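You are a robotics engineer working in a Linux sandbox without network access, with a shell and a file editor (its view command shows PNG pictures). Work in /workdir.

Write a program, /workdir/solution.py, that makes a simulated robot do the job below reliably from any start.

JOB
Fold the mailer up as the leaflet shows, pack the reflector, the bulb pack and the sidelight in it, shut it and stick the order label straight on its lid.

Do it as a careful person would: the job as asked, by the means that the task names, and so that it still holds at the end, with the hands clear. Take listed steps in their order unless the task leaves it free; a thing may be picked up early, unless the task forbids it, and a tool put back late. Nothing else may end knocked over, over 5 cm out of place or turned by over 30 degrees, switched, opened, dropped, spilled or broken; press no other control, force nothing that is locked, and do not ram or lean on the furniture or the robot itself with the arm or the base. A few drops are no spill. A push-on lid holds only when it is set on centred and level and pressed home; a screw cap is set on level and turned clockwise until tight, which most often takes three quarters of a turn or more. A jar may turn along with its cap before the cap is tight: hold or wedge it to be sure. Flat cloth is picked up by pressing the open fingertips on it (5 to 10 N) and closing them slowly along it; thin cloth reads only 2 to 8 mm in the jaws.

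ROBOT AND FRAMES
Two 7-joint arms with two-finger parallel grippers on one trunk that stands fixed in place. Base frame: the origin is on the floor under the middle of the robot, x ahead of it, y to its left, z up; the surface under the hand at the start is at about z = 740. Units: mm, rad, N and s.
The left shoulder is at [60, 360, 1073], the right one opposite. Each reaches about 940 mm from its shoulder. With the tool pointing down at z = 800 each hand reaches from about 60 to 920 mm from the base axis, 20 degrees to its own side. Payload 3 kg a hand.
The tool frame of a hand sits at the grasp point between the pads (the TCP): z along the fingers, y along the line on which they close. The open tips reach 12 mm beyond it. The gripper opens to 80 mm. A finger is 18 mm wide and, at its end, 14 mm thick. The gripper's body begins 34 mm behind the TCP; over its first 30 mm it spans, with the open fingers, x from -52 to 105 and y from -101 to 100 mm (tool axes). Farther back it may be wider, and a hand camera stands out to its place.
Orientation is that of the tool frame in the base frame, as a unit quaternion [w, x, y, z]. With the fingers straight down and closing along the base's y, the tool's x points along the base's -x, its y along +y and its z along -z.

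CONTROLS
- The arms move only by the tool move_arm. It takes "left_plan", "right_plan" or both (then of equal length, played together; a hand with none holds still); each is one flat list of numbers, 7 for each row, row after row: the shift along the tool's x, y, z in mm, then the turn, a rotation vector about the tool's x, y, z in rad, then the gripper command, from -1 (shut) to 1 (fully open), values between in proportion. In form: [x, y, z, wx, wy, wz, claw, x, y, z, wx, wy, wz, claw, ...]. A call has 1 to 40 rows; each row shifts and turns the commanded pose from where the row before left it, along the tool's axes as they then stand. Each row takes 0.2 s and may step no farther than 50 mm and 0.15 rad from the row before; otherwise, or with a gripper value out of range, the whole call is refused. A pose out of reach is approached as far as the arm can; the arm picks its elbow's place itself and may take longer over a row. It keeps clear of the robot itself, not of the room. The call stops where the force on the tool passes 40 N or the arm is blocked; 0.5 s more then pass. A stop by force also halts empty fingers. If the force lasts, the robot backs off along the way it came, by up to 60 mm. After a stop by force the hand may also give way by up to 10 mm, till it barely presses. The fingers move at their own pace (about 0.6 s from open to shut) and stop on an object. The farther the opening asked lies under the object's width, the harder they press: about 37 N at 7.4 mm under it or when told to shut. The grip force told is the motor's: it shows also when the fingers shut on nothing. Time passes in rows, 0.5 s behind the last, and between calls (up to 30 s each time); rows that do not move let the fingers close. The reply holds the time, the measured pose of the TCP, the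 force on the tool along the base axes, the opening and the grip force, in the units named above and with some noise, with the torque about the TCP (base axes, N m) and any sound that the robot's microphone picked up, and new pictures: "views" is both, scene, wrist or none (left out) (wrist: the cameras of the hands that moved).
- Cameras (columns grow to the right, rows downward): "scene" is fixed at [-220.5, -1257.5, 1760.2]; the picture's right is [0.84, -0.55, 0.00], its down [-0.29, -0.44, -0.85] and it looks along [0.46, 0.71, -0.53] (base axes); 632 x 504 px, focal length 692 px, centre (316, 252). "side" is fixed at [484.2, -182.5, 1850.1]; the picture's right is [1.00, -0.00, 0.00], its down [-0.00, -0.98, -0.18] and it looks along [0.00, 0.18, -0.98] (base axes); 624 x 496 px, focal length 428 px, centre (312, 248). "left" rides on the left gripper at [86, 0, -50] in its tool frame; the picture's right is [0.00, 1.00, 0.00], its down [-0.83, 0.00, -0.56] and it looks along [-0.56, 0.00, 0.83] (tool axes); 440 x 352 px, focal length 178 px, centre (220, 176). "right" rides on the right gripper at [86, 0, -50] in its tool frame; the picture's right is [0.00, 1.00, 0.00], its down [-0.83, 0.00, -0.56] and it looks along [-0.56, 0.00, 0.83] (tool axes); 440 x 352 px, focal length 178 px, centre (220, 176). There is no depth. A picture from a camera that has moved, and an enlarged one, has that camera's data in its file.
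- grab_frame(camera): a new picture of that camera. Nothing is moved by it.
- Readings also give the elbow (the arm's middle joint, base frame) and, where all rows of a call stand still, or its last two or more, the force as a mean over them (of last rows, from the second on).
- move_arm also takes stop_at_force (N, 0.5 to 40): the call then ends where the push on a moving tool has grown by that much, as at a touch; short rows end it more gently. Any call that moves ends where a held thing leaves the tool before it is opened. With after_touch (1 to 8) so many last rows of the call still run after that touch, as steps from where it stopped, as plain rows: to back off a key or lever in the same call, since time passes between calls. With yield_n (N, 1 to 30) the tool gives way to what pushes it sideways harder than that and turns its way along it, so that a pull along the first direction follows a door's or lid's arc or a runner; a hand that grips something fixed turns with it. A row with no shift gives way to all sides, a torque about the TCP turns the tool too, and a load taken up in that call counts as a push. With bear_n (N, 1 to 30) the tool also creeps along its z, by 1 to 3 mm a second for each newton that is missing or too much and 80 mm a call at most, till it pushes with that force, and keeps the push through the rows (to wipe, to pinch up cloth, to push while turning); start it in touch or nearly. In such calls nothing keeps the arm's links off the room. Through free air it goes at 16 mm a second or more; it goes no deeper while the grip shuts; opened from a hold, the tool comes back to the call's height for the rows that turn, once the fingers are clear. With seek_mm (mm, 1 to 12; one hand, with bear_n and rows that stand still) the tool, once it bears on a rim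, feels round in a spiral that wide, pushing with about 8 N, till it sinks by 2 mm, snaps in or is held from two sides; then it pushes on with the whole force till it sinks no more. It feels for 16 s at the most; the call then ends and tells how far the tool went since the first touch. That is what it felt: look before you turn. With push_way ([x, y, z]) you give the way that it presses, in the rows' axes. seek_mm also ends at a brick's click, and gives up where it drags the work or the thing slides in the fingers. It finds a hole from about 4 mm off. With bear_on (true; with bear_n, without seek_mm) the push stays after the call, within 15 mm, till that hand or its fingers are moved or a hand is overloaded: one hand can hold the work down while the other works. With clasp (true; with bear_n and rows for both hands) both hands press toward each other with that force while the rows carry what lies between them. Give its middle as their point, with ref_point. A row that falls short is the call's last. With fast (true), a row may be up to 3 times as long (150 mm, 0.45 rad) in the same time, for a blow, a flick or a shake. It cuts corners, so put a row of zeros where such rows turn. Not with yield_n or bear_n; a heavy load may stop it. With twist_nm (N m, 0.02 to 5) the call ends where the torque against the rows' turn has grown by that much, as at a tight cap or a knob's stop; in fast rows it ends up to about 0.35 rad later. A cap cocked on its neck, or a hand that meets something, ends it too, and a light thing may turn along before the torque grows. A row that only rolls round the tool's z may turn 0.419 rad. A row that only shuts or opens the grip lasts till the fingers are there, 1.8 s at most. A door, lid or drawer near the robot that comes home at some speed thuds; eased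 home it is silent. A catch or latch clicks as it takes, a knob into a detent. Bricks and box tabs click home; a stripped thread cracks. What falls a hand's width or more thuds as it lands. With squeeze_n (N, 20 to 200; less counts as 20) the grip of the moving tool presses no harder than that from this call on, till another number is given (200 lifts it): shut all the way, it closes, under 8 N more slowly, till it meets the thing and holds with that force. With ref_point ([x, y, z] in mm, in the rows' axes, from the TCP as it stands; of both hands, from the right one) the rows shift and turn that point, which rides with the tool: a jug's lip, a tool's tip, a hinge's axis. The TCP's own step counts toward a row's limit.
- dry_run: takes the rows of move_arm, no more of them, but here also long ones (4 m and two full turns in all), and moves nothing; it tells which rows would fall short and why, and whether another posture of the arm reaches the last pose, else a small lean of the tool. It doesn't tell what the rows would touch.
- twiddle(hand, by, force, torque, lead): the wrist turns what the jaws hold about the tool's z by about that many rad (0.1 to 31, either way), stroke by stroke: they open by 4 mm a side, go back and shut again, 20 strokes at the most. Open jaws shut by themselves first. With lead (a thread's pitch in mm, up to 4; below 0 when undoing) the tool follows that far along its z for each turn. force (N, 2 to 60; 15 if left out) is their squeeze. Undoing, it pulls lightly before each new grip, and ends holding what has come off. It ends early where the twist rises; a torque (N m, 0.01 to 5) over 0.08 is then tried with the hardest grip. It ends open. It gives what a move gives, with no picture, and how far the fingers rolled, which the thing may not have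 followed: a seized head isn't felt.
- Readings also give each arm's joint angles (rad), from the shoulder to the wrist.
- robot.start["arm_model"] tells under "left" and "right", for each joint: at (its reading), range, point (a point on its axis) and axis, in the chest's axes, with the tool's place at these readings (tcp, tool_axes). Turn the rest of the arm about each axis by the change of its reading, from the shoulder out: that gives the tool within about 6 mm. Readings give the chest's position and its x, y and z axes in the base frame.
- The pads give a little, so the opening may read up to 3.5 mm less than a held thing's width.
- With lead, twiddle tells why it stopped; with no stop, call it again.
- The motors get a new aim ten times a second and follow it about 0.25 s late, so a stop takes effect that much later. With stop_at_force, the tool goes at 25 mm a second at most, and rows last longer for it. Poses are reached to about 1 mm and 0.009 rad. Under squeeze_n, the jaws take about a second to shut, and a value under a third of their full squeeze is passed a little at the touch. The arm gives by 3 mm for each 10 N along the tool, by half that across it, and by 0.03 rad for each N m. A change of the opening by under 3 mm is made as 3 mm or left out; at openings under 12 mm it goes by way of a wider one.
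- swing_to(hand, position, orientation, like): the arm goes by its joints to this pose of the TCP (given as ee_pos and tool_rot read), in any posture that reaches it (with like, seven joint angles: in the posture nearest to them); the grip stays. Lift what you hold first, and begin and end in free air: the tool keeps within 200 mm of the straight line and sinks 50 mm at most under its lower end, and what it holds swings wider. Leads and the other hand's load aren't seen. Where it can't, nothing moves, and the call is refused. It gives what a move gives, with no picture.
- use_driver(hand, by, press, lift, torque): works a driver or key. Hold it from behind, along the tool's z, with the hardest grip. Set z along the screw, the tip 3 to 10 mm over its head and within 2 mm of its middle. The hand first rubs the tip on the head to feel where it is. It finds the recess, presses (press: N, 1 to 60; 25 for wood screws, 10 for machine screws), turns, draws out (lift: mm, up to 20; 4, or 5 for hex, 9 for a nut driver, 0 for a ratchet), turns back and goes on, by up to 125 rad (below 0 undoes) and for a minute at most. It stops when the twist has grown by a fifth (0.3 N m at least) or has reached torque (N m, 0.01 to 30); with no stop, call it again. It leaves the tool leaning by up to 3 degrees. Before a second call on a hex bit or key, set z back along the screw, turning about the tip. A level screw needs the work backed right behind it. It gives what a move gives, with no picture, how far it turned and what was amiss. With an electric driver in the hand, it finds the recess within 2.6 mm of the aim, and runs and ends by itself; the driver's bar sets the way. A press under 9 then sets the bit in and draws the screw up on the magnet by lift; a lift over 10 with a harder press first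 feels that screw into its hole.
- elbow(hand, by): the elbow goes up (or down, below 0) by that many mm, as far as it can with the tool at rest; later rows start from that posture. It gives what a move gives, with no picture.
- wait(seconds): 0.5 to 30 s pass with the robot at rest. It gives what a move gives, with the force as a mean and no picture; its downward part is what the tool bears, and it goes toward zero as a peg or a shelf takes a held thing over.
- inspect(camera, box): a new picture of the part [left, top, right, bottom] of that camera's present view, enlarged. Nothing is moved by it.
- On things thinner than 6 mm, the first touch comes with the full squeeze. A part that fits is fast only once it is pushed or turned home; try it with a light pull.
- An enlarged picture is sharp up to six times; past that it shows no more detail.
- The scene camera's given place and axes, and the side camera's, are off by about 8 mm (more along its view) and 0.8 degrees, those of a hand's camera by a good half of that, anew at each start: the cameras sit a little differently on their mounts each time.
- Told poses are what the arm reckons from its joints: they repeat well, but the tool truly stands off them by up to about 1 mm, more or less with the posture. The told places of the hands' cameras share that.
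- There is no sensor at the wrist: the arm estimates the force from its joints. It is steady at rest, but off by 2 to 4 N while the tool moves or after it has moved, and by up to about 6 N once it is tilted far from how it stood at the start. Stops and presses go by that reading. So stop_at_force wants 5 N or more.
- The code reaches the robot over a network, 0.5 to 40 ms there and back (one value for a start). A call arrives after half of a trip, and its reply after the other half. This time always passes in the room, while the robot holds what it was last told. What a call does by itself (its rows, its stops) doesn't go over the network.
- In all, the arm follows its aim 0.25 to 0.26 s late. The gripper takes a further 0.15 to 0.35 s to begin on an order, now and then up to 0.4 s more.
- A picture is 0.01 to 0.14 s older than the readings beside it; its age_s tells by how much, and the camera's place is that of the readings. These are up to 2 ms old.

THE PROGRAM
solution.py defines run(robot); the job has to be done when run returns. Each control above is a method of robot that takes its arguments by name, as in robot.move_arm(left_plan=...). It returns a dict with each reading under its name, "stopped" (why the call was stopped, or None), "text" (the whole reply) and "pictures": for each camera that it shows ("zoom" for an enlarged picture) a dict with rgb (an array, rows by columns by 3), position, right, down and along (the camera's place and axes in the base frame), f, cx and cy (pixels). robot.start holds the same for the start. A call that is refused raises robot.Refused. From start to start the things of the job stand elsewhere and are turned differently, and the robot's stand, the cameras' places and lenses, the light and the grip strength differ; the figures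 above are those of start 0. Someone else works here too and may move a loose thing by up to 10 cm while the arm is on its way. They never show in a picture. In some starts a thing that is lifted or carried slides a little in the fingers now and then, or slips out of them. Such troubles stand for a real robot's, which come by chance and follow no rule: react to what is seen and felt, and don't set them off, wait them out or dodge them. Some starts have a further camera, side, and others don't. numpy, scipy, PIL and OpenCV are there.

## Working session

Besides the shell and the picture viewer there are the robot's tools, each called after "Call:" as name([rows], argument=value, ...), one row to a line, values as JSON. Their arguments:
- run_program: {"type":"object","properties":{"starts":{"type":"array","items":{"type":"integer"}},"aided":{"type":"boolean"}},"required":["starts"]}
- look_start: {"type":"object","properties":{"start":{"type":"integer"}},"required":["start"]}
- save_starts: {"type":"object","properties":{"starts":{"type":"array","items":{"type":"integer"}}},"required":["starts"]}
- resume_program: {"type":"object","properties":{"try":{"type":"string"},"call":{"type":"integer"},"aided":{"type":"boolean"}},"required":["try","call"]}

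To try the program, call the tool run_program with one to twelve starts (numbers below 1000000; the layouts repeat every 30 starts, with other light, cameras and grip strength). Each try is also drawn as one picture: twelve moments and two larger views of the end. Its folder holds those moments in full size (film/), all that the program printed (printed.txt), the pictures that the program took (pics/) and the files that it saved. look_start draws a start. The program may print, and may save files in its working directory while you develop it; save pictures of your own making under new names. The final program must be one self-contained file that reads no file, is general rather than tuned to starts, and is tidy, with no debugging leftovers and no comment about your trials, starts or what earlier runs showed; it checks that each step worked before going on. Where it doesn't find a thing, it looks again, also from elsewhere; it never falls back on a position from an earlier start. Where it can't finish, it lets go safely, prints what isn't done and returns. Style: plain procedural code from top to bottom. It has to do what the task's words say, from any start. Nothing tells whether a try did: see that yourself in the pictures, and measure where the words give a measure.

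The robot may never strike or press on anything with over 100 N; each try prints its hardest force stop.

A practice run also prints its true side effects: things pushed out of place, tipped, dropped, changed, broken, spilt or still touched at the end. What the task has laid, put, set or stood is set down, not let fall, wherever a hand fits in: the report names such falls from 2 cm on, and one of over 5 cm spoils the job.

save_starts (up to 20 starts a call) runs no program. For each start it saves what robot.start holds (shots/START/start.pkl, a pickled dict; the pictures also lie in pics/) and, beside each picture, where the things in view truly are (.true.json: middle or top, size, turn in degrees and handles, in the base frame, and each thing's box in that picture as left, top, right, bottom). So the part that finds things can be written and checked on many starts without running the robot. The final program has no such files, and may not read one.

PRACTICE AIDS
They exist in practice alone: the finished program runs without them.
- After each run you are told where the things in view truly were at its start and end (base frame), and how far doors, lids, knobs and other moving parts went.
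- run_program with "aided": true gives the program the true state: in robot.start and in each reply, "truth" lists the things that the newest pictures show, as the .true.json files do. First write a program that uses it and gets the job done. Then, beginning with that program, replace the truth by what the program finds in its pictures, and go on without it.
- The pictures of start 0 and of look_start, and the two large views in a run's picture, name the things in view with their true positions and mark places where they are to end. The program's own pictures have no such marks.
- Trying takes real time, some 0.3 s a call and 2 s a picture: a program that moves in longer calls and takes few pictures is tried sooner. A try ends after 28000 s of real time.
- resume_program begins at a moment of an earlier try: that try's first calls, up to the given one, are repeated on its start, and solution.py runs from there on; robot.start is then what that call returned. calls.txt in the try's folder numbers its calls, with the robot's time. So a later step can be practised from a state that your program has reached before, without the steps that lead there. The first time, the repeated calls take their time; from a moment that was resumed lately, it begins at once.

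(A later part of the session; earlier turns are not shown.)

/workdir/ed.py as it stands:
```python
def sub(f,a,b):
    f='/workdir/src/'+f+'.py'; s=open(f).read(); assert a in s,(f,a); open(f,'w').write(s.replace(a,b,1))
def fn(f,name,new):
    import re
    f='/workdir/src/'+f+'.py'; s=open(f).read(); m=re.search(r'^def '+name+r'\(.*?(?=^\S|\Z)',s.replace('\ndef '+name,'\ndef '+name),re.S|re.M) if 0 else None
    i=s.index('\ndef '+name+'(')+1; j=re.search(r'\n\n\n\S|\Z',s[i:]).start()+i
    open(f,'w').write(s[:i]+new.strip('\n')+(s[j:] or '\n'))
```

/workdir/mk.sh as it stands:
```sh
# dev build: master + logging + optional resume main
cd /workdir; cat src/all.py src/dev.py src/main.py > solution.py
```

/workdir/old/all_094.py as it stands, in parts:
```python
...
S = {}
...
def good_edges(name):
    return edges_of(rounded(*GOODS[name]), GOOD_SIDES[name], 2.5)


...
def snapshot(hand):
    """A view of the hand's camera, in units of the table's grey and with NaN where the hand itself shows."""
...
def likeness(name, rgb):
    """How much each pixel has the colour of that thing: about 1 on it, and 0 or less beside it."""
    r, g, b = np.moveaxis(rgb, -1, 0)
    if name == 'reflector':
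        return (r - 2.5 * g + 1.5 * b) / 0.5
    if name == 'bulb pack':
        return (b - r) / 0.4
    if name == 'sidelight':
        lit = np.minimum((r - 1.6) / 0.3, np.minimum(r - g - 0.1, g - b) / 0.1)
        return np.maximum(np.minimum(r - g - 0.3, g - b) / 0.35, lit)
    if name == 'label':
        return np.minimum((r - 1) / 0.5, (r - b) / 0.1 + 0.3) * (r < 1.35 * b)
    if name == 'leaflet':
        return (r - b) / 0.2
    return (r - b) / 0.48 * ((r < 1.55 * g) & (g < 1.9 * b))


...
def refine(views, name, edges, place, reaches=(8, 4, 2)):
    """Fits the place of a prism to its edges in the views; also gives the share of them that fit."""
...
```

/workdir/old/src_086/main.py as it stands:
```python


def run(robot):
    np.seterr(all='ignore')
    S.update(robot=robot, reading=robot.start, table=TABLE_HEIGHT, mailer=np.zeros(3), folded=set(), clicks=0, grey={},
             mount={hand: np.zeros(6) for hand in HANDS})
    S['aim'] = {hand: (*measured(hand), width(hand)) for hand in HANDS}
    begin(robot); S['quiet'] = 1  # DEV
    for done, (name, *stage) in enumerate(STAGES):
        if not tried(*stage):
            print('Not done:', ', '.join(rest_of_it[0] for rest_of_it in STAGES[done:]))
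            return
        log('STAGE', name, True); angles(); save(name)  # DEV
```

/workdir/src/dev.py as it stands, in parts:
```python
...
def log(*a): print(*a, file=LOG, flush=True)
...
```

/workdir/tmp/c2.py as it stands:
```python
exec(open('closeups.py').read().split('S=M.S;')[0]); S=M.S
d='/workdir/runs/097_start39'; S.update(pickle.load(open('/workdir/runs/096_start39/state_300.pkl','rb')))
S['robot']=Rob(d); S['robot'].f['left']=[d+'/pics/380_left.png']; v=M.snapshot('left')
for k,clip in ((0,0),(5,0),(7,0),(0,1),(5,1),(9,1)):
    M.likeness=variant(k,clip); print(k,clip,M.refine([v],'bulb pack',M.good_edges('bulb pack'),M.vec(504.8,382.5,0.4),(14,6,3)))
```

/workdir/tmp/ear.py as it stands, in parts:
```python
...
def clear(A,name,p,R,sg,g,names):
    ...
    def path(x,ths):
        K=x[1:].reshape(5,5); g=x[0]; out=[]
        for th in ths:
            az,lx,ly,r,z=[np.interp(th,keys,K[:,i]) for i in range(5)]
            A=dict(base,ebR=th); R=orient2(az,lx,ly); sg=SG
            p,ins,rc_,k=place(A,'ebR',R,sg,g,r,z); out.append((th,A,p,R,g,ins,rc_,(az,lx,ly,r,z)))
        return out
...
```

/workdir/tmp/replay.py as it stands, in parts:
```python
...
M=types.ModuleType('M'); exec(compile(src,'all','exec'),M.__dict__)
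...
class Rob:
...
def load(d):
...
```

View /workdir/tmp/m.png

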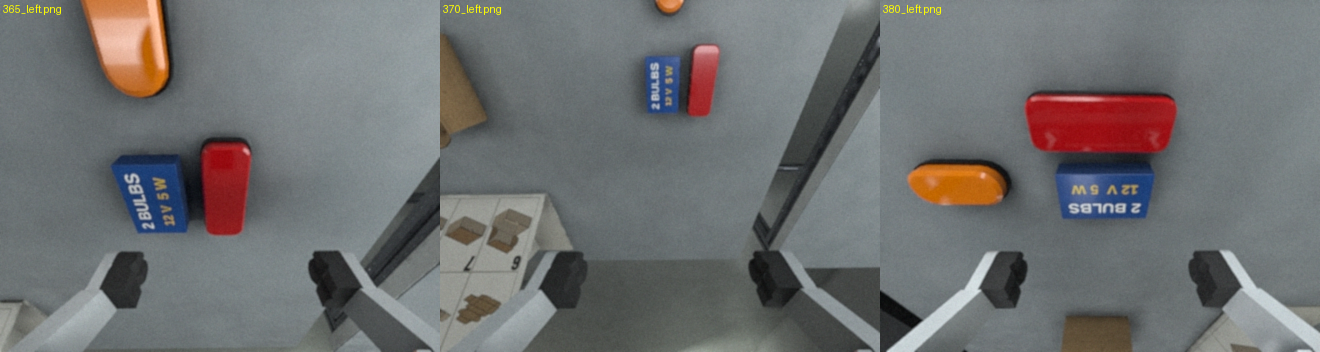

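```bash
cd /workdir && python3 - <<'E'
from ed import *
sub('all',"return (r - 2.5 * g + 1.5 * b) / 0.5\n","return (r - 2.5 * g + 1.5 * b) / 0.5 * (r > b)\n")
sub('all',"return (b - r) / 0.4\n","return np.maximum(b - r, 0) / 0.4\n")
E
cat > tmp/c3.py <<'E'
from replay import *
import pickle, types
O=types.ModuleType('O'); exec(''.join(l for l in open('/workdir/old/all_094.py') if not l.rstrip().endswith('# DEV')),O.__dict__)
new=M.likeness; S=M.S; res={}
for d in sorted(glob.glob('/workdir/runs/0[89]*')):
    if not os.path.exists(d+'/log.txt'): continue
    lg=open(d+'/log.txt').read(); st=sorted(glob.glob(d+'/state_*.pkl'))
    if not st: continue
    for m in re.finditer(r'^  (bulb pack|reflector)#(\d+) (?:\d+ )?\[([^\]]*)\] \[([^\]]*)\] (\S+)',lg,re.M):
        name=m.group(1); seen=np.array(m.group(3).split(),float)
        if float(m.group(5))<0.9: continue
        S.clear(); S.update(pickle.load(open(st[0],'rb')))
        for f in glob.glob(d+'/pics/*_left.json'):
            p=np.array(json.load(open(f))['position'])
            if abs(p[2]-874)<12 and abs(np.linalg.norm(p[:2]-seen[:2])-92)<12:
                S['robot']=Rob(d); S['robot'].f['left']=[f[:-4]+'png']; v=M.snapshot('left'); M.likeness=O.likeness
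                a=M.refine([v],name,M.good_edges(name),seen,(14,6,3)); M.likeness=new
                if a[1]>0.88:
                    b=M.refine([v],name,M.good_edges(name),seen,(14,6,3)); res.setdefault(name,[]).append((*np.abs(b[0]-a[0]),a[1]-b[1])); break
np.set_printoptions(precision=2)
for n,r in res.items(): print(n,len(r),np.max(r,0),np.mean(r,0))
E
cd tmp; python3 c3.py; python3 c2.py | head -1
```

```text
reflector 72 [0.06 0.03 0.04 0.  ] [0.01 0.01 0.01 0.  ]
bulb pack 69 [0.01 0.02 0.06 0.02] [ 0.    0.    0.01 -0.  ]
0 0 (array([504.4, 384.2,  -0. ]), np.float64(0.7441860465116279))
```

```bash
cd /workdir && : > src/main.py; sh mk.sh; python3 -c "import solution"
```

```text
(no output)
```

Call:
run_program(starts=[63,68,70,80,86,41,45,46,51,52])

```text
start 63: the program ran to its end; ended at 891 s after 409 calls; force stops 0; side effects: none; picture: runs/098_start63/film.png
truly, at the start (base frame, mm): mailer middle [531.0, -278.0, 741.0], turned -17.0 degrees; reflector middle [530.0, 100.0, 748.0], turned -9.0 degrees; mailer inside top [532.0, -274.0, 743.0], turned -17.0 degrees; bulb pack middle [480.0, 286.0, 748.0], turned -55.0 degrees; sidelight middle [605.0, 215.0, 748.0], turned -40.0 degrees; order label middle [497.0, -510.0, 816.0], turned -90.0 degrees; mailer front wall middle [506.0, -357.0, 741.0], turned to 0.0 degrees (shut 90.0, open 0.0); mailer left front ear middle [404.0, -324.0, 741.0], turned to -0.0 degrees (shut 90.0, open 0.0); mailer left outer wall middle [416.0, -242.0, 741.0], turned to -0.0 degrees (shut 90.0, open 0.0); label feeder middle [551.0, -510.0, 777.0], turned -90.0 degrees; mailer left wall top middle [383.0, -232.0, 741.0], turned to -0.0 degrees (shut 90.0, open 0.0); mailer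 tuck flap middle [603.0, -47.0, 741.0], turned to -0.0 degrees (shut 90.0, open 0.0); mailer left inner wall middle [351.0, -222.0, 741.0], turned to -0.0 degrees (shut 90.0, open 0.0); mailer right front ear middle [609.0, -388.0, 741.0], turned to -0.0 degrees (shut 90.0, open 0.0); mailer left back ear middle [453.0, -168.0, 741.0], turned to 0.0 degrees (shut 90.0, open 0.0); mailer back wall middle [556.0, -199.0, 741.0], turned to -0.0 degrees (shut 90.0, open 0.0)
truly, at the end (base frame, mm): mailer middle [497.0, 2.0, 741.0], turned -89.0 degrees; reflector middle [499.0, 48.0, 751.0], turned 0.0 degrees; mailer inside top [501.0, 2.0, 743.0], turned -89.0 degrees; bulb pack middle [505.0, -35.0, 751.0], turned 1.0 degrees; sidelight middle [502.0, 9.0, 751.0], turned 0.0 degrees; order label middle [500.0, -18.0, 804.0], turned -88.0 degrees; label feeder middle [551.0, -510.0, 777.0], turned -90.0 degrees; mailer left wall top middle [496.0, 87.0, 804.0], turned to 94.7 degrees (shut 90.0, open 0.0); mailer right wall top middle [499.0, -83.0, 805.0], turned to 89.0 degrees (shut 90.0, open 0.0); mailer left outer wall middle [495.0, 91.0, 773.0], turned to 89.6 degrees (shut 90.0, open 0.0); mailer right outer wall middle [499.0, -86.0, 773.0], turned to 89.6 degrees (shut 90.0, open 0.0); mailer right front ear middle [470.0, -83.0, 772.0], turned to 89.5 degrees (shut 90.0, open 0.0); mailer right lid wing middle [500.0, -75.0, 779.0], turned to 89.1 degrees (shut 90.0, open 0.0); mailer left front ear middle [466.0, 87.0, 772.0], turned to 89.5 degrees (shut 90.0, open 0.0); mailer left lid wing middle [497.0, 78.0, 779.0], turned to 92.7 degrees (shut 90.0, open 0.0); mailer left inner wall middle [496.0, 84.0, 773.0], turned to 84.6 degrees (shut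 90.0, open 0.0)
truly, parts that move: mailer front wall turns from 90 (shut) to 0 (open) degrees: 0 at the start, -0.1 to 143.4 on the way, 89.3 at the end; mailer left front ear turns from 90 (shut) to 0 (open) degrees: -0 at the start, -19.2 to 156.9 on the way, 89.5 at the end; mailer left outer wall turns from 90 (shut) to 0 (open) degrees: -0 at the start, -0.4 to 90.5 on the way, 89.6 at the end; mailer left wall top turns from 90 (shut) to 0 (open) degrees: -0 at the start, -0.3 to 97.6 on the way, 94.7 at the end; mailer tuck flap turns from 90 (shut) to 0 (open) degrees: -0 at the start, -0.1 to 117.6 on the way, 88.1 at the end; mailer left inner wall turns from 90 (shut) to 0 (open) degrees: -0 at the start, -0 to 112.2 on the way, 84.6 at the end; mailer right front ear turns from 90 (shut) to 0 (open) degrees: -0 at the start, -19.2 to 155.1 on the way, 89.5 at the end; mailer left back ear turns from 90 (shut) to 0 (open) degrees: 0 at the start, -10.6 to 140.2 on the way, 89.5 at the end
Done: finding the things
Done: making room
Done: the front wall
Done: the back wall
Done: the right ears
Done: the left ears
Done: the left side wall
Done: the right side wall
Done: packing the reflector
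Done: packing the bulb pack
Done: packing the sidelight
Done: the left wing
Done: the right wing
Done: shutting the lid
Done: the label

start 68: the program ran to its end; ended at 839 s after 394 calls; force stops 0; side effects: none; picture: runs/098_start68/film.png
truly, at the start (base frame, mm): mailer middle [462.0, -143.0, 741.0], turned -53.0 degrees; reflector middle [416.0, 139.0, 748.0], turned -143.0 degrees; mailer inside top [465.0, -140.0, 743.0], turned -53.0 degrees; bulb pack middle [541.0, 307.0, 748.0], turned 119.0 degrees; sidelight middle [646.0, 122.0, 748.0], turned -149.0 degrees; order label middle [429.0, -435.0, 816.0], turned -97.0 degrees; mailer left lid wing middle [533.0, 36.0, 741.0], turned to 0.0 degrees (shut 90.0, open 0.0); mailer left back ear middle [462.0, -8.0, 741.0], turned to 0.0 degrees (shut 90.0, open 0.0); mailer tuck flap middle [655.0, 3.0, 741.0], turned to -0.0 degrees (shut 90.0, open 0.0); mailer lid middle [593.0, -44.0, 741.0], turned to -0.0 degrees (shut 90.0, open 0.0); mailer right inner wall middle [576.0, -294.0, 741.0], turned to -0.0 degrees (shut 90.0, open 0.0); mailer right wall top middle [555.0, -267.0, 741.0], turned to -0.0 degrees (shut 90.0, open 0.0); mailer right outer wall middle [534.0, -239.0, 741.0], turned to -0.0 degrees (shut 90.0, open 0.0); mailer right back ear middle [592.0, -180.0, 741.0], turned to 0.0 degrees (shut 90.0, open 0.0); mailer back wall middle [528.0, -93.0, 741.0], turned to -0.0 degrees (shut 90.0, open 0.0); mailer left wall top middle [369.0, -19.0, 741.0], turned to -0.0 degrees (shut 90.0, open 0.0)
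truly, at the end (base frame, mm): mailer middle [498.0, 18.0, 741.0], turned -87.0 degrees; reflector middle [499.0, 64.0, 751.0], turned -177.0 degrees; mailer inside top [502.0, 18.0, 743.0], turned -87.0 degrees; bulb pack middle [508.0, -18.0, 751.0], turned -176.0 degrees; sidelight middle [506.0, 26.0, 751.0], turned -178.0 degrees; order label middle [500.0, -3.0, 804.0], turned -87.0 degrees; label feeder middle [483.0, -441.0, 777.0], turned -97.0 degrees; mailer right wall top middle [503.0, -67.0, 804.0], turned to 93.0 degrees (shut 90.0, open 0.0); mailer left wall top middle [493.0, 103.0, 804.0], turned to 94.8 degrees (shut 90.0, open 0.0); mailer right outer wall middle [503.0, -70.0, 773.0], turned to 89.6 degrees (shut 90.0, open 0.0); mailer left outer wall middle [493.0, 106.0, 773.0], turned to 89.6 degrees (shut 90.0, open 0.0); mailer right lid wing middle [504.0, -59.0, 779.0], turned to 89.0 degrees (shut 90.0, open 0.0); mailer right inner wall middle [502.0, -63.0, 773.0], turned to 86.4 degrees (shut 90.0, open 0.0); mailer left back ear middle [521.0, 105.0, 771.0], turned to 89.5 degrees (shut 90.0, open 0.0); mailer left lid wing middle [495.0, 94.0, 779.0], turned to 92.5 degrees (shut 90.0, open 0.0); mailer left inner wall middle [493.0, 99.0, 773.0], turned to 84.5 degrees (shut 90.0, open 0.0)
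truly, parts that move: mailer left lid wing turns from 90 (shut) to 0 (open) degrees: 0 at the start, -0.2 to 155.6 on the way, 92.5 at the end; mailer left back ear turns from 90 (shut) to 0 (open) degrees: 0 at the start, -5.3 to 139.3 on the way, 89.5 at the end; mailer tuck flap turns from 90 (shut) to 0 (open) degrees: -0 at the start, -0.1 to 118.9 on the way, 88.1 at the end; mailer lid turns from 90 (shut) to 0 (open) degrees: -0 at the start, -3.1 to 91.5 on the way, 91.5 at the end; mailer right inner wall turns from 90 (shut) to 0 (open) degrees: -0 at the start, -0 to 110.4 on the way, 86.4 at the end; mailer right wall top turns from 90 (shut) to 0 (open) degrees: -0 at the start, -0 to 98.2 on the way, 93 at the end; mailer right outer wall turns from 90 (shut) to 0 (open) degrees: -0 at the start, -0 to 90.4 on the way, 89.6 at the end; mailer right back ear turns from 90 (shut) to 0 (open) degrees: 0 at the start, -5.3 to 138.2 on the way, 89.5 at the end
Done: finding the things
Done: making room
Done: the front wall
Done: the back wall
Done: the right ears
Done: the left ears
Done: the left side wall
Done: the right side wall
Done: packing the reflector
Done: packing the bulb pack
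Done: packing the sidelight
Done: the left wing
Done: the right wing
Done: shutting the lid
Done: the label

start 70: the program ran to its end; ended at 927 s after 447 calls; force stops 0; side effects: none; picture: runs/098_start70/film.png
truly, at the start (base frame, mm): mailer middle [499.0, -79.0, 741.0], turned 115.0 degrees; reflector middle [481.0, 268.0, 748.0], turned 170.0 degrees; mailer inside top [496.0, -81.0, 743.0], turned 115.0 degrees; bulb pack middle [581.0, 216.0, 748.0], turned 112.0 degrees; sidelight middle [326.0, 194.0, 748.0], turned 75.0 degrees; order label middle [470.0, -412.0, 816.0], turned -118.0 degrees; mailer left outer wall middle [550.0, -188.0, 741.0], turned to -0.0 degrees (shut 90.0, open 0.0); mailer left back ear middle [471.0, -211.0, 741.0], turned to 0.0 degrees (shut 90.0, open 0.0); mailer left wall top middle [565.0, -219.0, 741.0], turned to -0.0 degrees (shut 90.0, open 0.0); mailer left inner wall middle [579.0, -250.0, 741.0], turned to -0.0 degrees (shut 90.0, open 0.0); mailer left front ear middle [619.0, -142.0, 741.0], turned to -0.0 degrees (shut 90.0, open 0.0); mailer back wall middle [424.0, -114.0, 741.0], turned to -0.0 degrees (shut 90.0, open 0.0); mailer left lid wing middle [393.0, -239.0, 741.0], turned to 0.0 degrees (shut 90.0, open 0.0); mailer front wall middle [574.0, -44.0, 741.0], turned to 0.0 degrees (shut 90.0, open 0.0); mailer lid middle [350.0, -149.0, 741.0], turned to -0.0 degrees (shut 90.0, open 0.0); mailer right front ear middle [528.0, 53.0, 741.0], turned to -0.0 degrees (shut 90.0, open 0.0)
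truly, at the end (base frame, mm): mailer middle [513.0, 43.0, 741.0], turned -87.0 degrees; reflector middle [516.0, 90.0, 751.0], turned -178.0 degrees; mailer inside top [517.0, 43.0, 743.0], turned -87.0 degrees; bulb pack middle [524.0, 7.0, 751.0], turned -177.0 degrees; sidelight middle [520.0, 51.0, 751.0], turned -179.0 degrees; order label middle [514.0, 23.0, 804.0], turned -88.0 degrees; label feeder middle [518.0, -438.0, 777.0], turned -118.0 degrees; mailer right wall top middle [517.0, -43.0, 804.0], turned to 94.1 degrees (shut 90.0, open 0.0); mailer left wall top middle [509.0, 128.0, 805.0], turned to 89.6 degrees (shut 90.0, open 0.0); mailer right outer wall middle [517.0, -46.0, 773.0], turned to 89.6 degrees (shut 90.0, open 0.0); mailer left outer wall middle [509.0, 131.0, 773.0], turned to 89.6 degrees (shut 90.0, open 0.0); mailer right front ear middle [488.0, -44.0, 772.0], turned to 89.4 degrees (shut 90.0, open 0.0); mailer right lid wing middle [519.0, -34.0, 779.0], turned to 89.9 degrees (shut 90.0, open 0.0); mailer left front ear middle [480.0, 126.0, 772.0], turned to 89.4 degrees (shut 90.0, open 0.0); mailer right inner wall middle [517.0, -39.0, 773.0], turned to 85.3 degrees (shut 90.0, open 0.0); mailer left inner wall middle [509.0, 124.0, 774.0], turned to 89.7 degrees (shut 90.0, open 0.0)
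truly, parts that move: mailer left outer wall turns from 90 (shut) to 0 (open) degrees: -0 at the start, -2.6 to 90.5 on the way, 89.6 at the end; mailer left back ear turns from 90 (shut) to 0 (open) degrees: 0 at the start, -5.8 to 138 on the way, 89.5 at the end; mailer left wall top turns from 90 (shut) to 0 (open) degrees: -0 at the start, -0.4 to 98 on the way, 89.6 at the end; mailer left inner wall turns from 90 (shut) to 0 (open) degrees: -0 at the start, -0 to 119.2 on the way, 89.7 at the end; mailer left front ear turns from 90 (shut) to 0 (open) degrees: -0 at the start, -25.4 to 155.3 on the way, 89.4 at the end; mailer back wall turns from 90 (shut) to 0 (open) degrees: -0 at the start, -0 to 138.6 on the way, 90.8 at the end; mailer left lid wing turns from 90 (shut) to 0 (open) degrees: 0 at the start, 0 to 160.3 on the way, 94.3 at the end; mailer front wall turns from 90 (shut) to 0 (open) degrees: 0 at the start, -0.1 to 145.6 on the way, 89.6 at the end
Done: finding the things
Done: making room
Done: the front wall
Done: the back wall
Done: the right ears
Done: the left ears
Done: the left side wall
Done: the right side wall
Done: packing the reflector
Done: packing the bulb pack
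Done: packing the sidelight
Done: the left wing
Done: the right wing
Done: shutting the lid
Done: the label

start 80: the program ran to its end; ended at 1051 s after 504 calls; force stops 3, the hardest at 40 N; side effects: none; picture: runs/098_start80/film.png
truly, at the start (base frame, mm): mailer middle [461.0, -3.0, 741.0], turned 81.0 degrees; reflector middle [327.0, 218.0, 748.0], turned 123.0 degrees; mailer inside top [457.0, -3.0, 743.0], turned 81.0 degrees; bulb pack middle [455.0, 373.0, 748.0], turned 137.0 degrees; sidelight middle [598.0, 274.0, 748.0], turned 34.0 degrees; order label middle [447.0, -304.0, 816.0], turned -85.0 degrees; label feeder middle [501.0, -300.0, 777.0], turned -85.0 degrees; mailer left front ear middle [525.0, -122.0, 741.0], turned to -0.0 degrees (shut 90.0, open 0.0); mailer left wall top middle [438.0, -156.0, 741.0], turned to -0.0 degrees (shut 90.0, open 0.0); mailer left inner wall middle [433.0, -190.0, 741.0], turned to -0.0 degrees (shut 90.0, open 0.0); mailer left outer wall middle [443.0, -122.0, 741.0], turned to -0.0 degrees (shut 90.0, open 0.0); leaflet middle [798.0, -23.0, 873.0], turned -84.0 degrees; mailer front wall middle [543.0, -16.0, 741.0], turned to 0.0 degrees (shut 90.0, open 0.0); mailer right inner wall middle [489.0, 183.0, 741.0], turned to -0.0 degrees (shut 90.0, open 0.0); mailer right wall top middle [484.0, 150.0, 741.0], turned to -0.0 degrees (shut 90.0, open 0.0); mailer left back ear middle [364.0, -97.0, 741.0], turned to 0.0 degrees (shut 90.0, open 0.0)
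truly, at the end (base frame, mm): mailer middle [499.0, 151.0, 741.0], turned -88.0 degrees; reflector middle [503.0, 196.0, 751.0], turned -178.0 degrees; mailer inside top [503.0, 151.0, 743.0], turned -88.0 degrees; bulb pack middle [508.0, 114.0, 751.0], turned -178.0 degrees; sidelight middle [506.0, 158.0, 751.0], turned 0.0 degrees; order label middle [500.0, 130.0, 804.0], turned -89.0 degrees; label feeder middle [501.0, -300.0, 777.0], turned -85.0 degrees; mailer right wall top middle [502.0, 65.0, 804.0], turned to 91.9 degrees (shut 90.0, open 0.0); mailer left wall top middle [497.0, 236.0, 804.0], turned to 94.1 degrees (shut 90.0, open 0.0); mailer right outer wall middle [502.0, 62.0, 773.0], turned to 89.6 degrees (shut 90.0, open 0.0); mailer left outer wall middle [496.0, 239.0, 773.0], turned to 89.6 degrees (shut 90.0, open 0.0); mailer right front ear middle [473.0, 65.0, 772.0], turned to 89.5 degrees (shut 90.0, open 0.0); mailer right lid wing middle [504.0, 74.0, 779.0], turned to 90.6 degrees (shut 90.0, open 0.0); mailer right inner wall middle [502.0, 69.0, 774.0], turned to 87.4 degrees (shut 90.0, open 0.0); mailer left front ear middle [467.0, 235.0, 772.0], turned to 89.4 degrees (shut 90.0, open 0.0); mailer left back ear middle [525.0, 237.0, 771.0], turned to 89.5 degrees (shut 90.0, open 0.0)
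truly, parts that move: mailer left front ear turns from 90 (shut) to 0 (open) degrees: -0 at the start, -19.5 to 153.9 on the way, 89.4 at the end; mailer left wall top turns from 90 (shut) to 0 (open) degrees: -0 at the start, -0.3 to 97.8 on the way, 94.1 at the end; mailer left inner wall turns from 90 (shut) to 0 (open) degrees: -0 at the start, -0 to 112.1 on the way, 85.2 at the end; mailer left outer wall turns from 90 (shut) to 0 (open) degrees: -0 at the start, -4.9 to 90.5 on the way, 89.6 at the end; mailer front wall turns from 90 (shut) to 0 (open) degrees: 0 at the start, -0.1 to 143.5 on the way, 89.5 at the end; mailer right inner wall turns from 90 (shut) to 0 (open) degrees: -0 at the start, -0 to 116.8 on the way, 87.4 at the end; mailer right wall top turns from 90 (shut) to 0 (open) degrees: -0 at the start, -0 to 98.4 on the way, 91.9 at the end; mailer left back ear turns from 90 (shut) to 0 (open) degrees: 0 at the start, -0.5 to 139.1 on the way, 89.5 at the end
Done: finding the things
Done: making room
Trouble in move_both: the arm met something
Done: the front wall
Done: the back wall
Done: the right ears
Done: the left ears
Done: the left side wall
Done: the right side wall
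Done: packing the reflector
Done: packing the bulb pack
Done: packing the sidelight
Done: the left wing
Done: the right wing
Done: shutting the lid
Done: the label

start 86: the program ran to its end; ended at 1035 s after 500 calls; force stops 1, the hardest at 40 N; side effects: none; picture: runs/098_start86/film.png
truly, at the start (base frame, mm): mailer middle [542.0, -120.0, 741.0], turned -171.0 degrees; reflector middle [629.0, 183.0, 748.0], turned 77.0 degrees; mailer inside top [543.0, -124.0, 743.0], turned -171.0 degrees; bulb pack middle [443.0, 88.0, 748.0], turned 80.0 degrees; sidelight middle [345.0, 32.0, 748.0], turned -171.0 degrees; order label middle [497.0, -510.0, 816.0], turned -90.0 degrees; mailer front wall middle [529.0, -38.0, 741.0], turned to 0.0 degrees (shut 90.0, open 0.0); mailer left front ear middle [636.0, -23.0, 741.0], turned to -0.0 degrees (shut 90.0, open 0.0); mailer right front ear middle [423.0, -56.0, 741.0], turned to -0.0 degrees (shut 90.0, open 0.0); mailer right lid wing middle [468.0, -298.0, 741.0], turned to 0.0 degrees (shut 90.0, open 0.0); mailer right back ear middle [448.0, -217.0, 741.0], turned to 0.0 degrees (shut 90.0, open 0.0); mailer lid middle [567.0, -283.0, 741.0], turned to -0.0 degrees (shut 90.0, open 0.0); mailer left outer wall middle [661.0, -102.0, 741.0], turned to -0.0 degrees (shut 90.0, open 0.0); mailer back wall middle [555.0, -202.0, 741.0], turned to -0.0 degrees (shut 90.0, open 0.0); mailer right outer wall middle [423.0, -139.0, 741.0], turned to -0.0 degrees (shut 90.0, open 0.0); mailer right wall top middle [389.0, -144.0, 741.0], turned to -0.0 degrees (shut 90.0, open 0.0)
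truly, at the end (base frame, mm): mailer middle [498.0, 8.0, 741.0], turned -89.0 degrees; reflector middle [502.0, 55.0, 751.0], turned -180.0 degrees; mailer inside top [502.0, 9.0, 743.0], turned -89.0 degrees; bulb pack middle [507.0, -29.0, 751.0], turned -179.0 degrees; sidelight middle [505.0, 15.0, 751.0], turned 180.0 degrees; order label middle [500.0, -13.0, 804.0], turned -89.0 degrees; label feeder middle [551.0, -510.0, 777.0], turned -90.0 degrees; mailer left wall top middle [497.0, 94.0, 804.0], turned to 94.9 degrees (shut 90.0, open 0.0); mailer right wall top middle [500.0, -77.0, 804.0], turned to 93.1 degrees (shut 90.0, open 0.0); mailer left outer wall middle [497.0, 97.0, 773.0], turned to 89.6 degrees (shut 90.0, open 0.0); mailer right outer wall middle [500.0, -80.0, 773.0], turned to 89.6 degrees (shut 90.0, open 0.0); mailer right front ear middle [471.0, -77.0, 772.0], turned to 89.4 degrees (shut 90.0, open 0.0); mailer left front ear middle [467.0, 93.0, 772.0], turned to 89.4 degrees (shut 90.0, open 0.0); mailer right lid wing middle [501.0, -69.0, 779.0], turned to 89.1 degrees (shut 90.0, open 0.0); mailer left lid wing middle [498.0, 84.0, 779.0], turned to 92.5 degrees (shut 90.0, open 0.0); mailer left inner wall middle [497.0, 90.0, 773.0], turned to 84.5 degrees (shut 90.0, open 0.0)
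truly, parts that move: mailer front wall turns from 90 (shut) to 0 (open) degrees: 0 at the start, -0.2 to 144.3 on the way, 89.3 at the end; mailer left front ear turns from 90 (shut) to 0 (open) degrees: -0 at the start, -21.7 to 156.4 on the way, 89.4 at the end; mailer right front ear turns from 90 (shut) to 0 (open) degrees: -0 at the start, -21.7 to 152.8 on the way, 89.4 at the end; mailer right lid wing turns from 90 (shut) to 0 (open) degrees: 0 at the start, 0 to 150.8 on the way, 89.1 at the end; mailer right back ear turns from 90 (shut) to 0 (open) degrees: 0 at the start, -7.6 to 137.9 on the way, 89.5 at the end; mailer lid turns from 90 (shut) to 0 (open) degrees: -0 at the start, -1.5 to 91.5 on the way, 91.5 at the end; mailer left outer wall turns from 90 (shut) to 0 (open) degrees: -0 at the start, -0 to 90.5 on the way, 89.6 at the end; mailer back wall turns from 90 (shut) to 0 (open) degrees: -0 at the start, -0 to 139.9 on the way, 91 at the end
Done: finding the things
Done: making room
Trouble in move_both: the arm met something
Done: the front wall
Done: the back wall
Done: the right ears
Done: the left ears
Done: the left side wall
Done: the right side wall
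Done: packing the reflector
Done: packing the bulb pack
Done: packing the sidelight
Done: the left wing
Done: the right wing
Done: shutting the lid
Done: the label

start 41: the program ran to its end; ended at 879 s after 412 calls; force stops 0; side effects: none; picture: runs/098_start41/film.png
truly, at the start (base frame, mm): mailer middle [488.0, -59.0, 741.0], turned 74.0 degrees; reflector middle [361.0, 187.0, 748.0], turned 77.0 degrees; mailer inside top [485.0, -58.0, 743.0], turned 74.0 degrees; bulb pack middle [634.0, 266.0, 748.0], turned -27.0 degrees; sidelight middle [492.0, 321.0, 748.0], turned -120.0 degrees; order label middle [534.0, -407.0, 816.0], turned -114.0 degrees; label feeder middle [583.0, -429.0, 777.0], turned -114.0 degrees; mailer left front ear middle [537.0, -185.0, 741.0], turned to -0.0 degrees (shut 90.0, open 0.0); mailer left inner wall middle [436.0, -240.0, 741.0], turned to -0.0 degrees (shut 90.0, open 0.0); mailer left wall top middle [445.0, -208.0, 741.0], turned to -0.0 degrees (shut 90.0, open 0.0); mailer right inner wall middle [541.0, 122.0, 741.0], turned to -0.0 degrees (shut 90.0, open 0.0); mailer left outer wall middle [455.0, -174.0, 741.0], turned to -0.0 degrees (shut 90.0, open 0.0); mailer front wall middle [568.0, -82.0, 741.0], turned to 0.0 degrees (shut 90.0, open 0.0); mailer right wall top middle [531.0, 90.0, 741.0], turned to -0.0 degrees (shut 90.0, open 0.0); mailer right outer wall middle [522.0, 56.0, 741.0], turned to -0.0 degrees (shut 90.0, open 0.0); mailer right back ear middle [440.0, 67.0, 741.0], turned to 0.0 degrees (shut 90.0, open 0.0)
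truly, at the end (base frame, mm): mailer middle [507.0, 45.0, 741.0], turned -88.0 degrees; reflector middle [509.0, 91.0, 751.0], turned -176.0 degrees; mailer inside top [511.0, 45.0, 743.0], turned -88.0 degrees; bulb pack middle [516.0, 7.0, 751.0], turned 1.0 degrees; sidelight middle [513.0, 52.0, 751.0], turned 180.0 degrees; order label middle [509.0, 24.0, 804.0], turned -89.0 degrees; label feeder middle [583.0, -429.0, 777.0], turned -114.0 degrees; mailer left wall top middle [504.0, 130.0, 804.0], turned to 94.8 degrees (shut 90.0, open 0.0); mailer right wall top middle [509.0, -40.0, 805.0], turned to 88.8 degrees (shut 90.0, open 0.0); mailer left outer wall middle [504.0, 133.0, 773.0], turned to 89.6 degrees (shut 90.0, open 0.0); mailer right outer wall middle [509.0, -44.0, 773.0], turned to 89.6 degrees (shut 90.0, open 0.0); mailer right front ear middle [480.0, -41.0, 772.0], turned to 89.4 degrees (shut 90.0, open 0.0); mailer left front ear middle [475.0, 129.0, 772.0], turned to 89.4 degrees (shut 90.0, open 0.0); mailer left lid wing middle [506.0, 121.0, 779.0], turned to 91.2 degrees (shut 90.0, open 0.0); mailer right lid wing middle [510.0, -32.0, 779.0], turned to 89.0 degrees (shut 90.0, open 0.0); mailer left inner wall middle [504.0, 126.0, 773.0], turned to 84.5 degrees (shut 90.0, open 0.0)
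truly, parts that move: mailer left front ear turns from 90 (shut) to 0 (open) degrees: -0 at the start, -19.3 to 154 on the way, 89.4 at the end; mailer left inner wall turns from 90 (shut) to 0 (open) degrees: -0 at the start, -0 to 112.1 on the way, 84.5 at the end; mailer left wall top turns from 90 (shut) to 0 (open) degrees: -0 at the start, -0.4 to 97.6 on the way, 94.8 at the end; mailer right inner wall turns from 90 (shut) to 0 (open) degrees: -0 at the start, -0 to 119.3 on the way, 90.5 at the end; mailer left outer wall turns from 90 (shut) to 0 (open) degrees: -0 at the start, -0.6 to 90.5 on the way, 89.6 at the end; mailer front wall turns from 90 (shut) to 0 (open) degrees: 0 at the start, 0 to 143.4 on the way, 89.6 at the end; mailer right wall top turns from 90 (shut) to 0 (open) degrees: -0 at the start, -0 to 98.1 on the way, 88.8 at the end; mailer right outer wall turns from 90 (shut) to 0 (open) degrees: -0 at the start, -0 to 90.4 on the way, 89.6 at the end
Done: finding the things
Done: making room
Done: the front wall
Done: the back wall
Done: the right ears
Done: the left ears
Done: the left side wall
Done: the right side wall
Done: packing the reflector
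Done: packing the bulb pack
Done: packing the sidelight
Done: the left wing
Done: the right wing
Done: shutting the lid
Done: the label

start 45: the program ran to its end; ended at 932 s after 443 calls; force stops 0; side effects: none; picture: runs/098_start45/film.png
truly, at the start (base frame, mm): mailer middle [417.0, -90.0, 741.0], turned -76.0 degrees; reflector middle [481.0, 256.0, 748.0], turned -106.0 degrees; mailer inside top [421.0, -89.0, 743.0], turned -76.0 degrees; bulb pack middle [635.0, 122.0, 748.0], turned -137.0 degrees; sidelight middle [616.0, 266.0, 748.0], turned 54.0 degrees; order label middle [388.0, -410.0, 816.0], turned -114.0 degrees; mailer left lid wing middle [552.0, 47.0, 741.0], turned to 0.0 degrees (shut 90.0, open 0.0); mailer left back ear middle [470.0, 34.0, 741.0], turned to 0.0 degrees (shut 90.0, open 0.0); mailer right back ear middle [522.0, -175.0, 741.0], turned to 0.0 degrees (shut 90.0, open 0.0); mailer right lid wing middle [600.0, -148.0, 741.0], turned to 0.0 degrees (shut 90.0, open 0.0); mailer tuck flap middle [652.0, -32.0, 741.0], turned to -0.0 degrees (shut 90.0, open 0.0); mailer left inner wall middle [371.0, 93.0, 741.0], turned to -0.0 degrees (shut 90.0, open 0.0); mailer right outer wall middle [446.0, -206.0, 741.0], turned to -0.0 degrees (shut 90.0, open 0.0); mailer right wall top middle [454.0, -240.0, 741.0], turned to -0.0 degrees (shut 90.0, open 0.0); mailer lid middle [576.0, -50.0, 741.0], turned to -0.0 degrees (shut 90.0, open 0.0); mailer left wall top middle [380.0, 60.0, 741.0], turned to -0.0 degrees (shut 90.0, open 0.0)
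truly, at the end (base frame, mm): mailer middle [502.0, 40.0, 741.0], turned -89.0 degrees; reflector middle [506.0, 85.0, 751.0], turned 0.0 degrees; mailer inside top [506.0, 40.0, 743.0], turned -89.0 degrees; order label middle [504.0, 19.0, 804.0], turned -88.0 degrees; label feeder middle [437.0, -432.0, 777.0], turned -115.0 degrees; mailer left wall top middle [500.0, 125.0, 804.0], turned to 91.3 degrees (shut 90.0, open 0.0); mailer right wall top middle [504.0, -45.0, 804.0], turned to 93.5 degrees (shut 90.0, open 0.0); mailer right outer wall middle [504.0, -49.0, 773.0], turned to 89.6 degrees (shut 90.0, open 0.0); mailer left outer wall middle [500.0, 128.0, 773.0], turned to 89.6 degrees (shut 90.0, open 0.0); mailer right front ear middle [475.0, -46.0, 772.0], turned to 89.4 degrees (shut 90.0, open 0.0); mailer right lid wing middle [506.0, -37.0, 779.0], turned to 90.1 degrees (shut 90.0, open 0.0); mailer left front ear middle [471.0, 124.0, 772.0], turned to 89.4 degrees (shut 90.0, open 0.0); mailer left lid wing middle [502.0, 116.0, 779.0], turned to 91.7 degrees (shut 90.0, open 0.0); mailer left inner wall middle [500.0, 121.0, 774.0], turned to 88.1 degrees (shut 90.0, open 0.0); mailer right inner wall middle [504.0, -42.0, 773.0], turned to 85.8 degrees (shut 90.0, open 0.0); mailer left back ear middle [528.0, 126.0, 771.0], turned to 89.5 degrees (shut 90.0, open 0.0)
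truly, parts that move: mailer left lid wing turns from 90 (shut) to 0 (open) degrees: 0 at the start, -0.2 to 155.5 on the way, 91.7 at the end; mailer left back ear turns from 90 (shut) to 0 (open) degrees: 0 at the start, -6.7 to 139.3 on the way, 89.5 at the end; mailer right back ear turns from 90 (shut) to 0 (open) degrees: 0 at the start, -6.7 to 137.9 on the way, 89.5 at the end; mailer right lid wing turns from 90 (shut) to 0 (open) degrees: 0 at the start, 0 to 151.6 on the way, 90.1 at the end; mailer tuck flap turns from 90 (shut) to 0 (open) degrees: -0 at the start, -0.1 to 119.1 on the way, 88.1 at the end; mailer left inner wall turns from 90 (shut) to 0 (open) degrees: -0 at the start, -0 to 110.7 on the way, 88.1 at the end; mailer right outer wall turns from 90 (shut) to 0 (open) degrees: -0 at the start, -0 to 90.4 on the way, 89.6 at the end; mailer right wall top turns from 90 (shut) to 0 (open) degrees: -0 at the start, -0 to 98.2 on the way, 93.5 at the end
Done: finding the things
Done: making room
Done: the front wall
Done: the back wall
Done: the right ears
Done: the left ears
Done: the left side wall
Done: the right side wall
Done: packing the reflector
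Done: packing the bulb pack
Done: packing the sidelight
Done: the left wing
Done: the right wing
Done: shutting the lid
Done: the label

start 46: the program ran to its end; ended at 880 s after 408 calls; force stops 1, the hardest at 40 N; side effects: none; picture: runs/098_start46/film.png
truly, at the start (base frame, mm): mailer middle [399.0, -116.0, 741.0], turned -97.0 degrees; reflector middle [551.0, 97.0, 748.0], turned -25.0 degrees; mailer inside top [403.0, -117.0, 743.0], turned -97.0 degrees; bulb pack middle [510.0, 237.0, 748.0], turned 145.0 degrees; sidelight middle [395.0, 198.0, 748.0], turned 157.0 degrees; order label middle [369.0, -465.0, 816.0], turned -117.0 degrees; mailer right lid wing middle [550.0, -236.0, 741.0], turned to 0.0 degrees (shut 90.0, open 0.0); label feeder middle [417.0, -489.0, 777.0], turned -117.0 degrees; mailer right back ear middle [467.0, -233.0, 741.0], turned to 0.0 degrees (shut 90.0, open 0.0); mailer left inner wall middle [422.0, 71.0, 741.0], turned to -0.0 degrees (shut 90.0, open 0.0); mailer right inner wall middle [376.0, -304.0, 741.0], turned to -0.0 degrees (shut 90.0, open 0.0); mailer right wall top middle [380.0, -270.0, 741.0], turned to -0.0 degrees (shut 90.0, open 0.0); mailer lid middle [562.0, -136.0, 741.0], turned to -0.0 degrees (shut 90.0, open 0.0); mailer tuck flap middle [639.0, -146.0, 741.0], turned to -0.0 degrees (shut 90.0, open 0.0); mailer left lid wing middle [574.0, -37.0, 741.0], turned to 0.0 degrees (shut 90.0, open 0.0); mailer left back ear middle [493.0, -20.0, 741.0], turned to 0.0 degrees (shut 90.0, open 0.0)
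truly, at the end (base frame, mm): mailer middle [499.0, 8.0, 741.0], turned -90.0 degrees; reflector middle [504.0, 53.0, 751.0], turned 0.0 degrees; mailer inside top [503.0, 8.0, 743.0], turned -90.0 degrees; bulb pack middle [507.0, -29.0, 751.0], turned -180.0 degrees; sidelight middle [506.0, 14.0, 751.0], turned 179.0 degrees; order label middle [499.0, -13.0, 804.0], turned -89.0 degrees; label feeder middle [417.0, -489.0, 777.0], turned -117.0 degrees; mailer right wall top middle [499.0, -78.0, 805.0], turned to 88.3 degrees (shut 90.0, open 0.0); mailer left wall top middle [499.0, 93.0, 804.0], turned to 94.2 degrees (shut 90.0, open 0.0); mailer right outer wall middle [499.0, -81.0, 773.0], turned to 89.6 degrees (shut 90.0, open 0.0); mailer left outer wall middle [499.0, 96.0, 773.0], turned to 89.6 degrees (shut 90.0, open 0.0); mailer right front ear middle [470.0, -78.0, 772.0], turned to 89.4 degrees (shut 90.0, open 0.0); mailer right lid wing middle [501.0, -70.0, 779.0], turned to 89.1 degrees (shut 90.0, open 0.0); mailer left front ear middle [470.0, 93.0, 772.0], turned to 89.4 degrees (shut 90.0, open 0.0); mailer right inner wall middle [499.0, -74.0, 774.0], turned to 91.0 degrees (shut 90.0, open 0.0); mailer left lid wing middle [500.0, 84.0, 779.0], turned to 92.5 degrees (shut 90.0, open 0.0)
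truly, parts that move: mailer right lid wing turns from 90 (shut) to 0 (open) degrees: 0 at the start, 0 to 152.2 on the way, 89.1 at the end; mailer right back ear turns from 90 (shut) to 0 (open) degrees: 0 at the start, -1.2 to 135.9 on the way, 89.5 at the end; mailer left inner wall turns from 90 (shut) to 0 (open) degrees: -0 at the start, -0 to 118.8 on the way, 85.1 at the end; mailer right inner wall turns from 90 (shut) to 0 (open) degrees: -0 at the start, -0 to 119.2 on the way, 91 at the end; mailer right wall top turns from 90 (shut) to 0 (open) degrees: -0 at the start, -0 to 98.1 on the way, 88.3 at the end; mailer lid turns from 90 (shut) to 0 (open) degrees: -0 at the start, -1.6 to 91.5 on the way, 91.5 at the end; mailer tuck flap turns from 90 (shut) to 0 (open) degrees: -0 at the start, -0.1 to 119.1 on the way, 88.1 at the end; mailer left lid wing turns from 90 (shut) to 0 (open) degrees: 0 at the start, -0.2 to 156.5 on the way, 92.5 at the end
Done: finding the things
Done: making room
Done: the front wall
Done: the back wall
Done: the right ears
Done: the left ears
Done: the left side wall
Done: the right side wall
Done: packing the reflector
Done: packing the bulb pack
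Done: packing the sidelight
Done: the left wing
Done: the right wing
Done: shutting the lid
Done: the label

start 51: the program ran to its end; ended at 674 s after 333 calls; force stops 9, the hardest at 51 N; side effects: sp reflector was dropped, not set down; reflector was let fall 8 cm into its place; picture: runs/098_start51/film.png
truly, at the start (base frame, mm): mailer middle [462.0, -85.0, 741.0], turned -63.0 degrees; reflector middle [483.0, 263.0, 748.0], turned -73.0 degrees; mailer inside top [465.0, -83.0, 743.0], turned -63.0 degrees; bulb pack middle [727.0, 147.0, 748.0], turned 60.0 degrees; sidelight middle [588.0, 216.0, 748.0], turned 114.0 degrees; order label middle [463.0, -370.0, 816.0], turned -118.0 degrees; mailer right back ear middle [583.0, -144.0, 741.0], turned to 0.0 degrees (shut 90.0, open 0.0); mailer right lid wing middle [653.0, -101.0, 741.0], turned to 0.0 degrees (shut 90.0, open 0.0); mailer right inner wall middle [546.0, -254.0, 741.0], turned to -0.0 degrees (shut 90.0, open 0.0); mailer right wall top middle [531.0, -223.0, 741.0], turned to -0.0 degrees (shut 90.0, open 0.0); mailer right outer wall middle [515.0, -192.0, 741.0], turned to -0.0 degrees (shut 90.0, open 0.0); label feeder middle [511.0, -396.0, 777.0], turned -118.0 degrees; mailer back wall middle [536.0, -47.0, 741.0], turned to -0.0 degrees (shut 90.0, open 0.0); mailer lid middle [609.0, -11.0, 741.0], turned to -0.0 degrees (shut 90.0, open 0.0); mailer right front ear middle [437.0, -217.0, 741.0], turned to -0.0 degrees (shut 90.0, open 0.0); mailer tuck flap middle [678.0, 24.0, 741.0], turned to -0.0 degrees (shut 90.0, open 0.0)
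truly, at the end (base frame, mm): mailer middle [495.0, 79.0, 741.0], turned -91.0 degrees; reflector middle [461.0, 190.0, 748.0], turned -1.0 degrees; mailer inside top [499.0, 79.0, 743.0], turned -91.0 degrees; bulb pack middle [781.0, 316.0, 748.0], turned 180.0 degrees; sidelight middle [681.0, 346.0, 748.0], turned 179.0 degrees; order label middle [463.0, -370.0, 816.0], turned -118.0 degrees; label feeder middle [511.0, -396.0, 777.0], turned -118.0 degrees; mailer right lid wing middle [538.0, -22.0, 854.0], turned to -0.7 degrees (shut 90.0, open 0.0); mailer left lid wing middle [542.0, 178.0, 854.0], turned to 0.1 degrees (shut 90.0, open 0.0); mailer right wall top middle [493.0, -6.0, 805.0], turned to 88.2 degrees (shut 90.0, open 0.0); mailer left wall top middle [497.0, 164.0, 805.0], turned to 88.4 degrees (shut 90.0, open 0.0); mailer tuck flap middle [521.0, 79.0, 928.0], turned to 18.9 degrees (shut 90.0, open 0.0); mailer right outer wall middle [493.0, -9.0, 773.0], turned to 89.6 degrees (shut 90.0, open 0.0); mailer left outer wall middle [497.0, 168.0, 773.0], turned to 89.6 degrees (shut 90.0, open 0.0); mailer left front ear middle [468.0, 165.0, 771.0], turned to 89.5 degrees (shut 90.0, open 0.0); mailer right inner wall middle [493.0, -2.0, 774.0], turned to 91.2 degrees (shut 90.0, open 0.0)
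truly, parts that move: mailer right back ear turns from 90 (shut) to 0 (open) degrees: 0 at the start, -5.2 to 138.5 on the way, 89.4 at the end; mailer right lid wing turns from 90 (shut) to 0 (open) degrees: 0 at the start, -0.7 to 0.1 on the way, -0.7 at the end; mailer right inner wall turns from 90 (shut) to 0 (open) degrees: -0 at the start, -0 to 116.3 on the way, 91.2 at the end; mailer right wall top turns from 90 (shut) to 0 (open) degrees: -0 at the start, -0 to 98.3 on the way, 88.2 at the end; mailer right outer wall turns from 90 (shut) to 0 (open) degrees: -0 at the start, -0 to 90.4 on the way, 89.6 at the end; mailer back wall turns from 90 (shut) to 0 (open) degrees: -0 at the start, -0 to 138.2 on the way, 89.6 at the end; mailer lid turns from 90 (shut) to 0 (open) degrees: -0 at the start, -0 to 21.1 on the way, 8.3 at the end; mailer right front ear turns from 90 (shut) to 0 (open) degrees: -0 at the start, -20 to 155.7 on the way, 89.5 at the end
Done: finding the things
Done: making room
Done: the front wall
Done: the back wall
Done: the right ears
Done: the left ears
Done: the left side wall
Done: the right side wall
Trouble in pack: the arm met something
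Trouble in pack: the arm met something
Trouble in pack: the arm met something
Not done: packing the reflector, packing the bulb pack, packing the sidelight, the left wing, the right wing, shutting the lid, the label

start 52: the program ran to its end; ended at 840 s after 395 calls; force stops 0; side effects: none; picture: runs/098_start52/film.png
truly, at the start (base frame, mm): mailer middle [473.0, -104.0, 741.0], turned -51.0 degrees; reflector middle [393.0, 165.0, 748.0], turned -33.0 degrees; mailer inside top [476.0, -102.0, 743.0], turned -51.0 degrees; bulb pack middle [510.0, 176.0, 748.0], turned 24.0 degrees; sidelight middle [457.0, 297.0, 748.0], turned -46.0 degrees; order label middle [442.0, -413.0, 816.0], turned -103.0 degrees; mailer right outer wall middle [549.0, -197.0, 741.0], turned to -0.0 degrees (shut 90.0, open 0.0); mailer right front ear middle [478.0, -239.0, 741.0], turned to -0.0 degrees (shut 90.0, open 0.0); mailer right wall top middle [571.0, -224.0, 741.0], turned to -0.0 degrees (shut 90.0, open 0.0); mailer front wall middle [409.0, -157.0, 741.0], turned to 0.0 degrees (shut 90.0, open 0.0); mailer right back ear middle [605.0, -136.0, 741.0], turned to 0.0 degrees (shut 90.0, open 0.0); mailer right inner wall middle [593.0, -250.0, 741.0], turned to -0.0 degrees (shut 90.0, open 0.0); mailer back wall middle [538.0, -51.0, 741.0], turned to -0.0 degrees (shut 90.0, open 0.0); mailer left lid wing middle [537.0, 77.0, 741.0], turned to 0.0 degrees (shut 90.0, open 0.0); mailer left front ear middle [342.0, -73.0, 741.0], turned to -0.0 degrees (shut 90.0, open 0.0); mailer right lid wing middle [664.0, -78.0, 741.0], turned to 0.0 degrees (shut 90.0, open 0.0)
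truly, at the end (base frame, mm): mailer middle [491.0, 35.0, 741.0], turned -91.0 degrees; reflector middle [496.0, 81.0, 751.0], turned -2.0 degrees; mailer inside top [495.0, 35.0, 743.0], turned -91.0 degrees; bulb pack middle [497.0, -1.0, 751.0], turned -1.0 degrees; sidelight middle [498.0, 43.0, 751.0], turned -3.0 degrees; order label middle [491.0, 14.0, 804.0], turned -92.0 degrees; label feeder middle [494.0, -425.0, 777.0], turned -103.0 degrees; mailer right wall top middle [490.0, -50.0, 804.0], turned to 94.5 degrees (shut 90.0, open 0.0); mailer left wall top middle [492.0, 120.0, 804.0], turned to 94.8 degrees (shut 90.0, open 0.0); mailer right outer wall middle [490.0, -53.0, 773.0], turned to 89.6 degrees (shut 90.0, open 0.0); mailer left outer wall middle [492.0, 124.0, 773.0], turned to 89.6 degrees (shut 90.0, open 0.0); mailer right lid wing middle [492.0, -42.0, 779.0], turned to 89.0 degrees (shut 90.0, open 0.0); mailer right back ear middle [519.0, -50.0, 771.0], turned to 89.5 degrees (shut 90.0, open 0.0); mailer right front ear middle [461.0, -50.0, 772.0], turned to 89.5 degrees (shut 90.0, open 0.0); mailer right inner wall middle [490.0, -46.0, 773.0], turned to 84.8 degrees (shut 90.0, open 0.0); mailer left front ear middle [463.0, 121.0, 772.0], turned to 89.4 degrees (shut 90.0, open 0.0)
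truly, parts that move: mailer right outer wall turns from 90 (shut) to 0 (open) degrees: -0 at the start, -0 to 90.4 on the way, 89.6 at the end; mailer right front ear turns from 90 (shut) to 0 (open) degrees: -0 at the start, -19.8 to 156.8 on the way, 89.5 at the end; mailer right wall top turns from 90 (shut) to 0 (open) degrees: -0 at the start, -0 to 97.9 on the way, 94.5 at the end; mailer front wall turns from 90 (shut) to 0 (open) degrees: 0 at the start, -0.1 to 143.6 on the way, 89.4 at the end; mailer right back ear turns from 90 (shut) to 0 (open) degrees: 0 at the start, -11.4 to 138.7 on the way, 89.5 at the end; mailer right inner wall turns from 90 (shut) to 0 (open) degrees: -0 at the start, -0 to 114.5 on the way, 84.8 at the end; mailer back wall turns from 90 (shut) to 0 (open) degrees: -0 at the start, -0 to 141.7 on the way, 91 at the end; mailer left lid wing turns from 90 (shut) to 0 (open) degrees: 0 at the start, -0.2 to 156.9 on the way, 91.6 at the end
Done: finding the things
Done: making room
Done: the front wall
Done: the back wall
Done: the right ears
Done: the left ears
Done: the left side wall
Done: the right side wall
Done: packing the reflector
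Done: packing the bulb pack
Done: packing the sidelight
Done: the left wing
Done: the right wing
Done: shutting the lid
Done: the label
```

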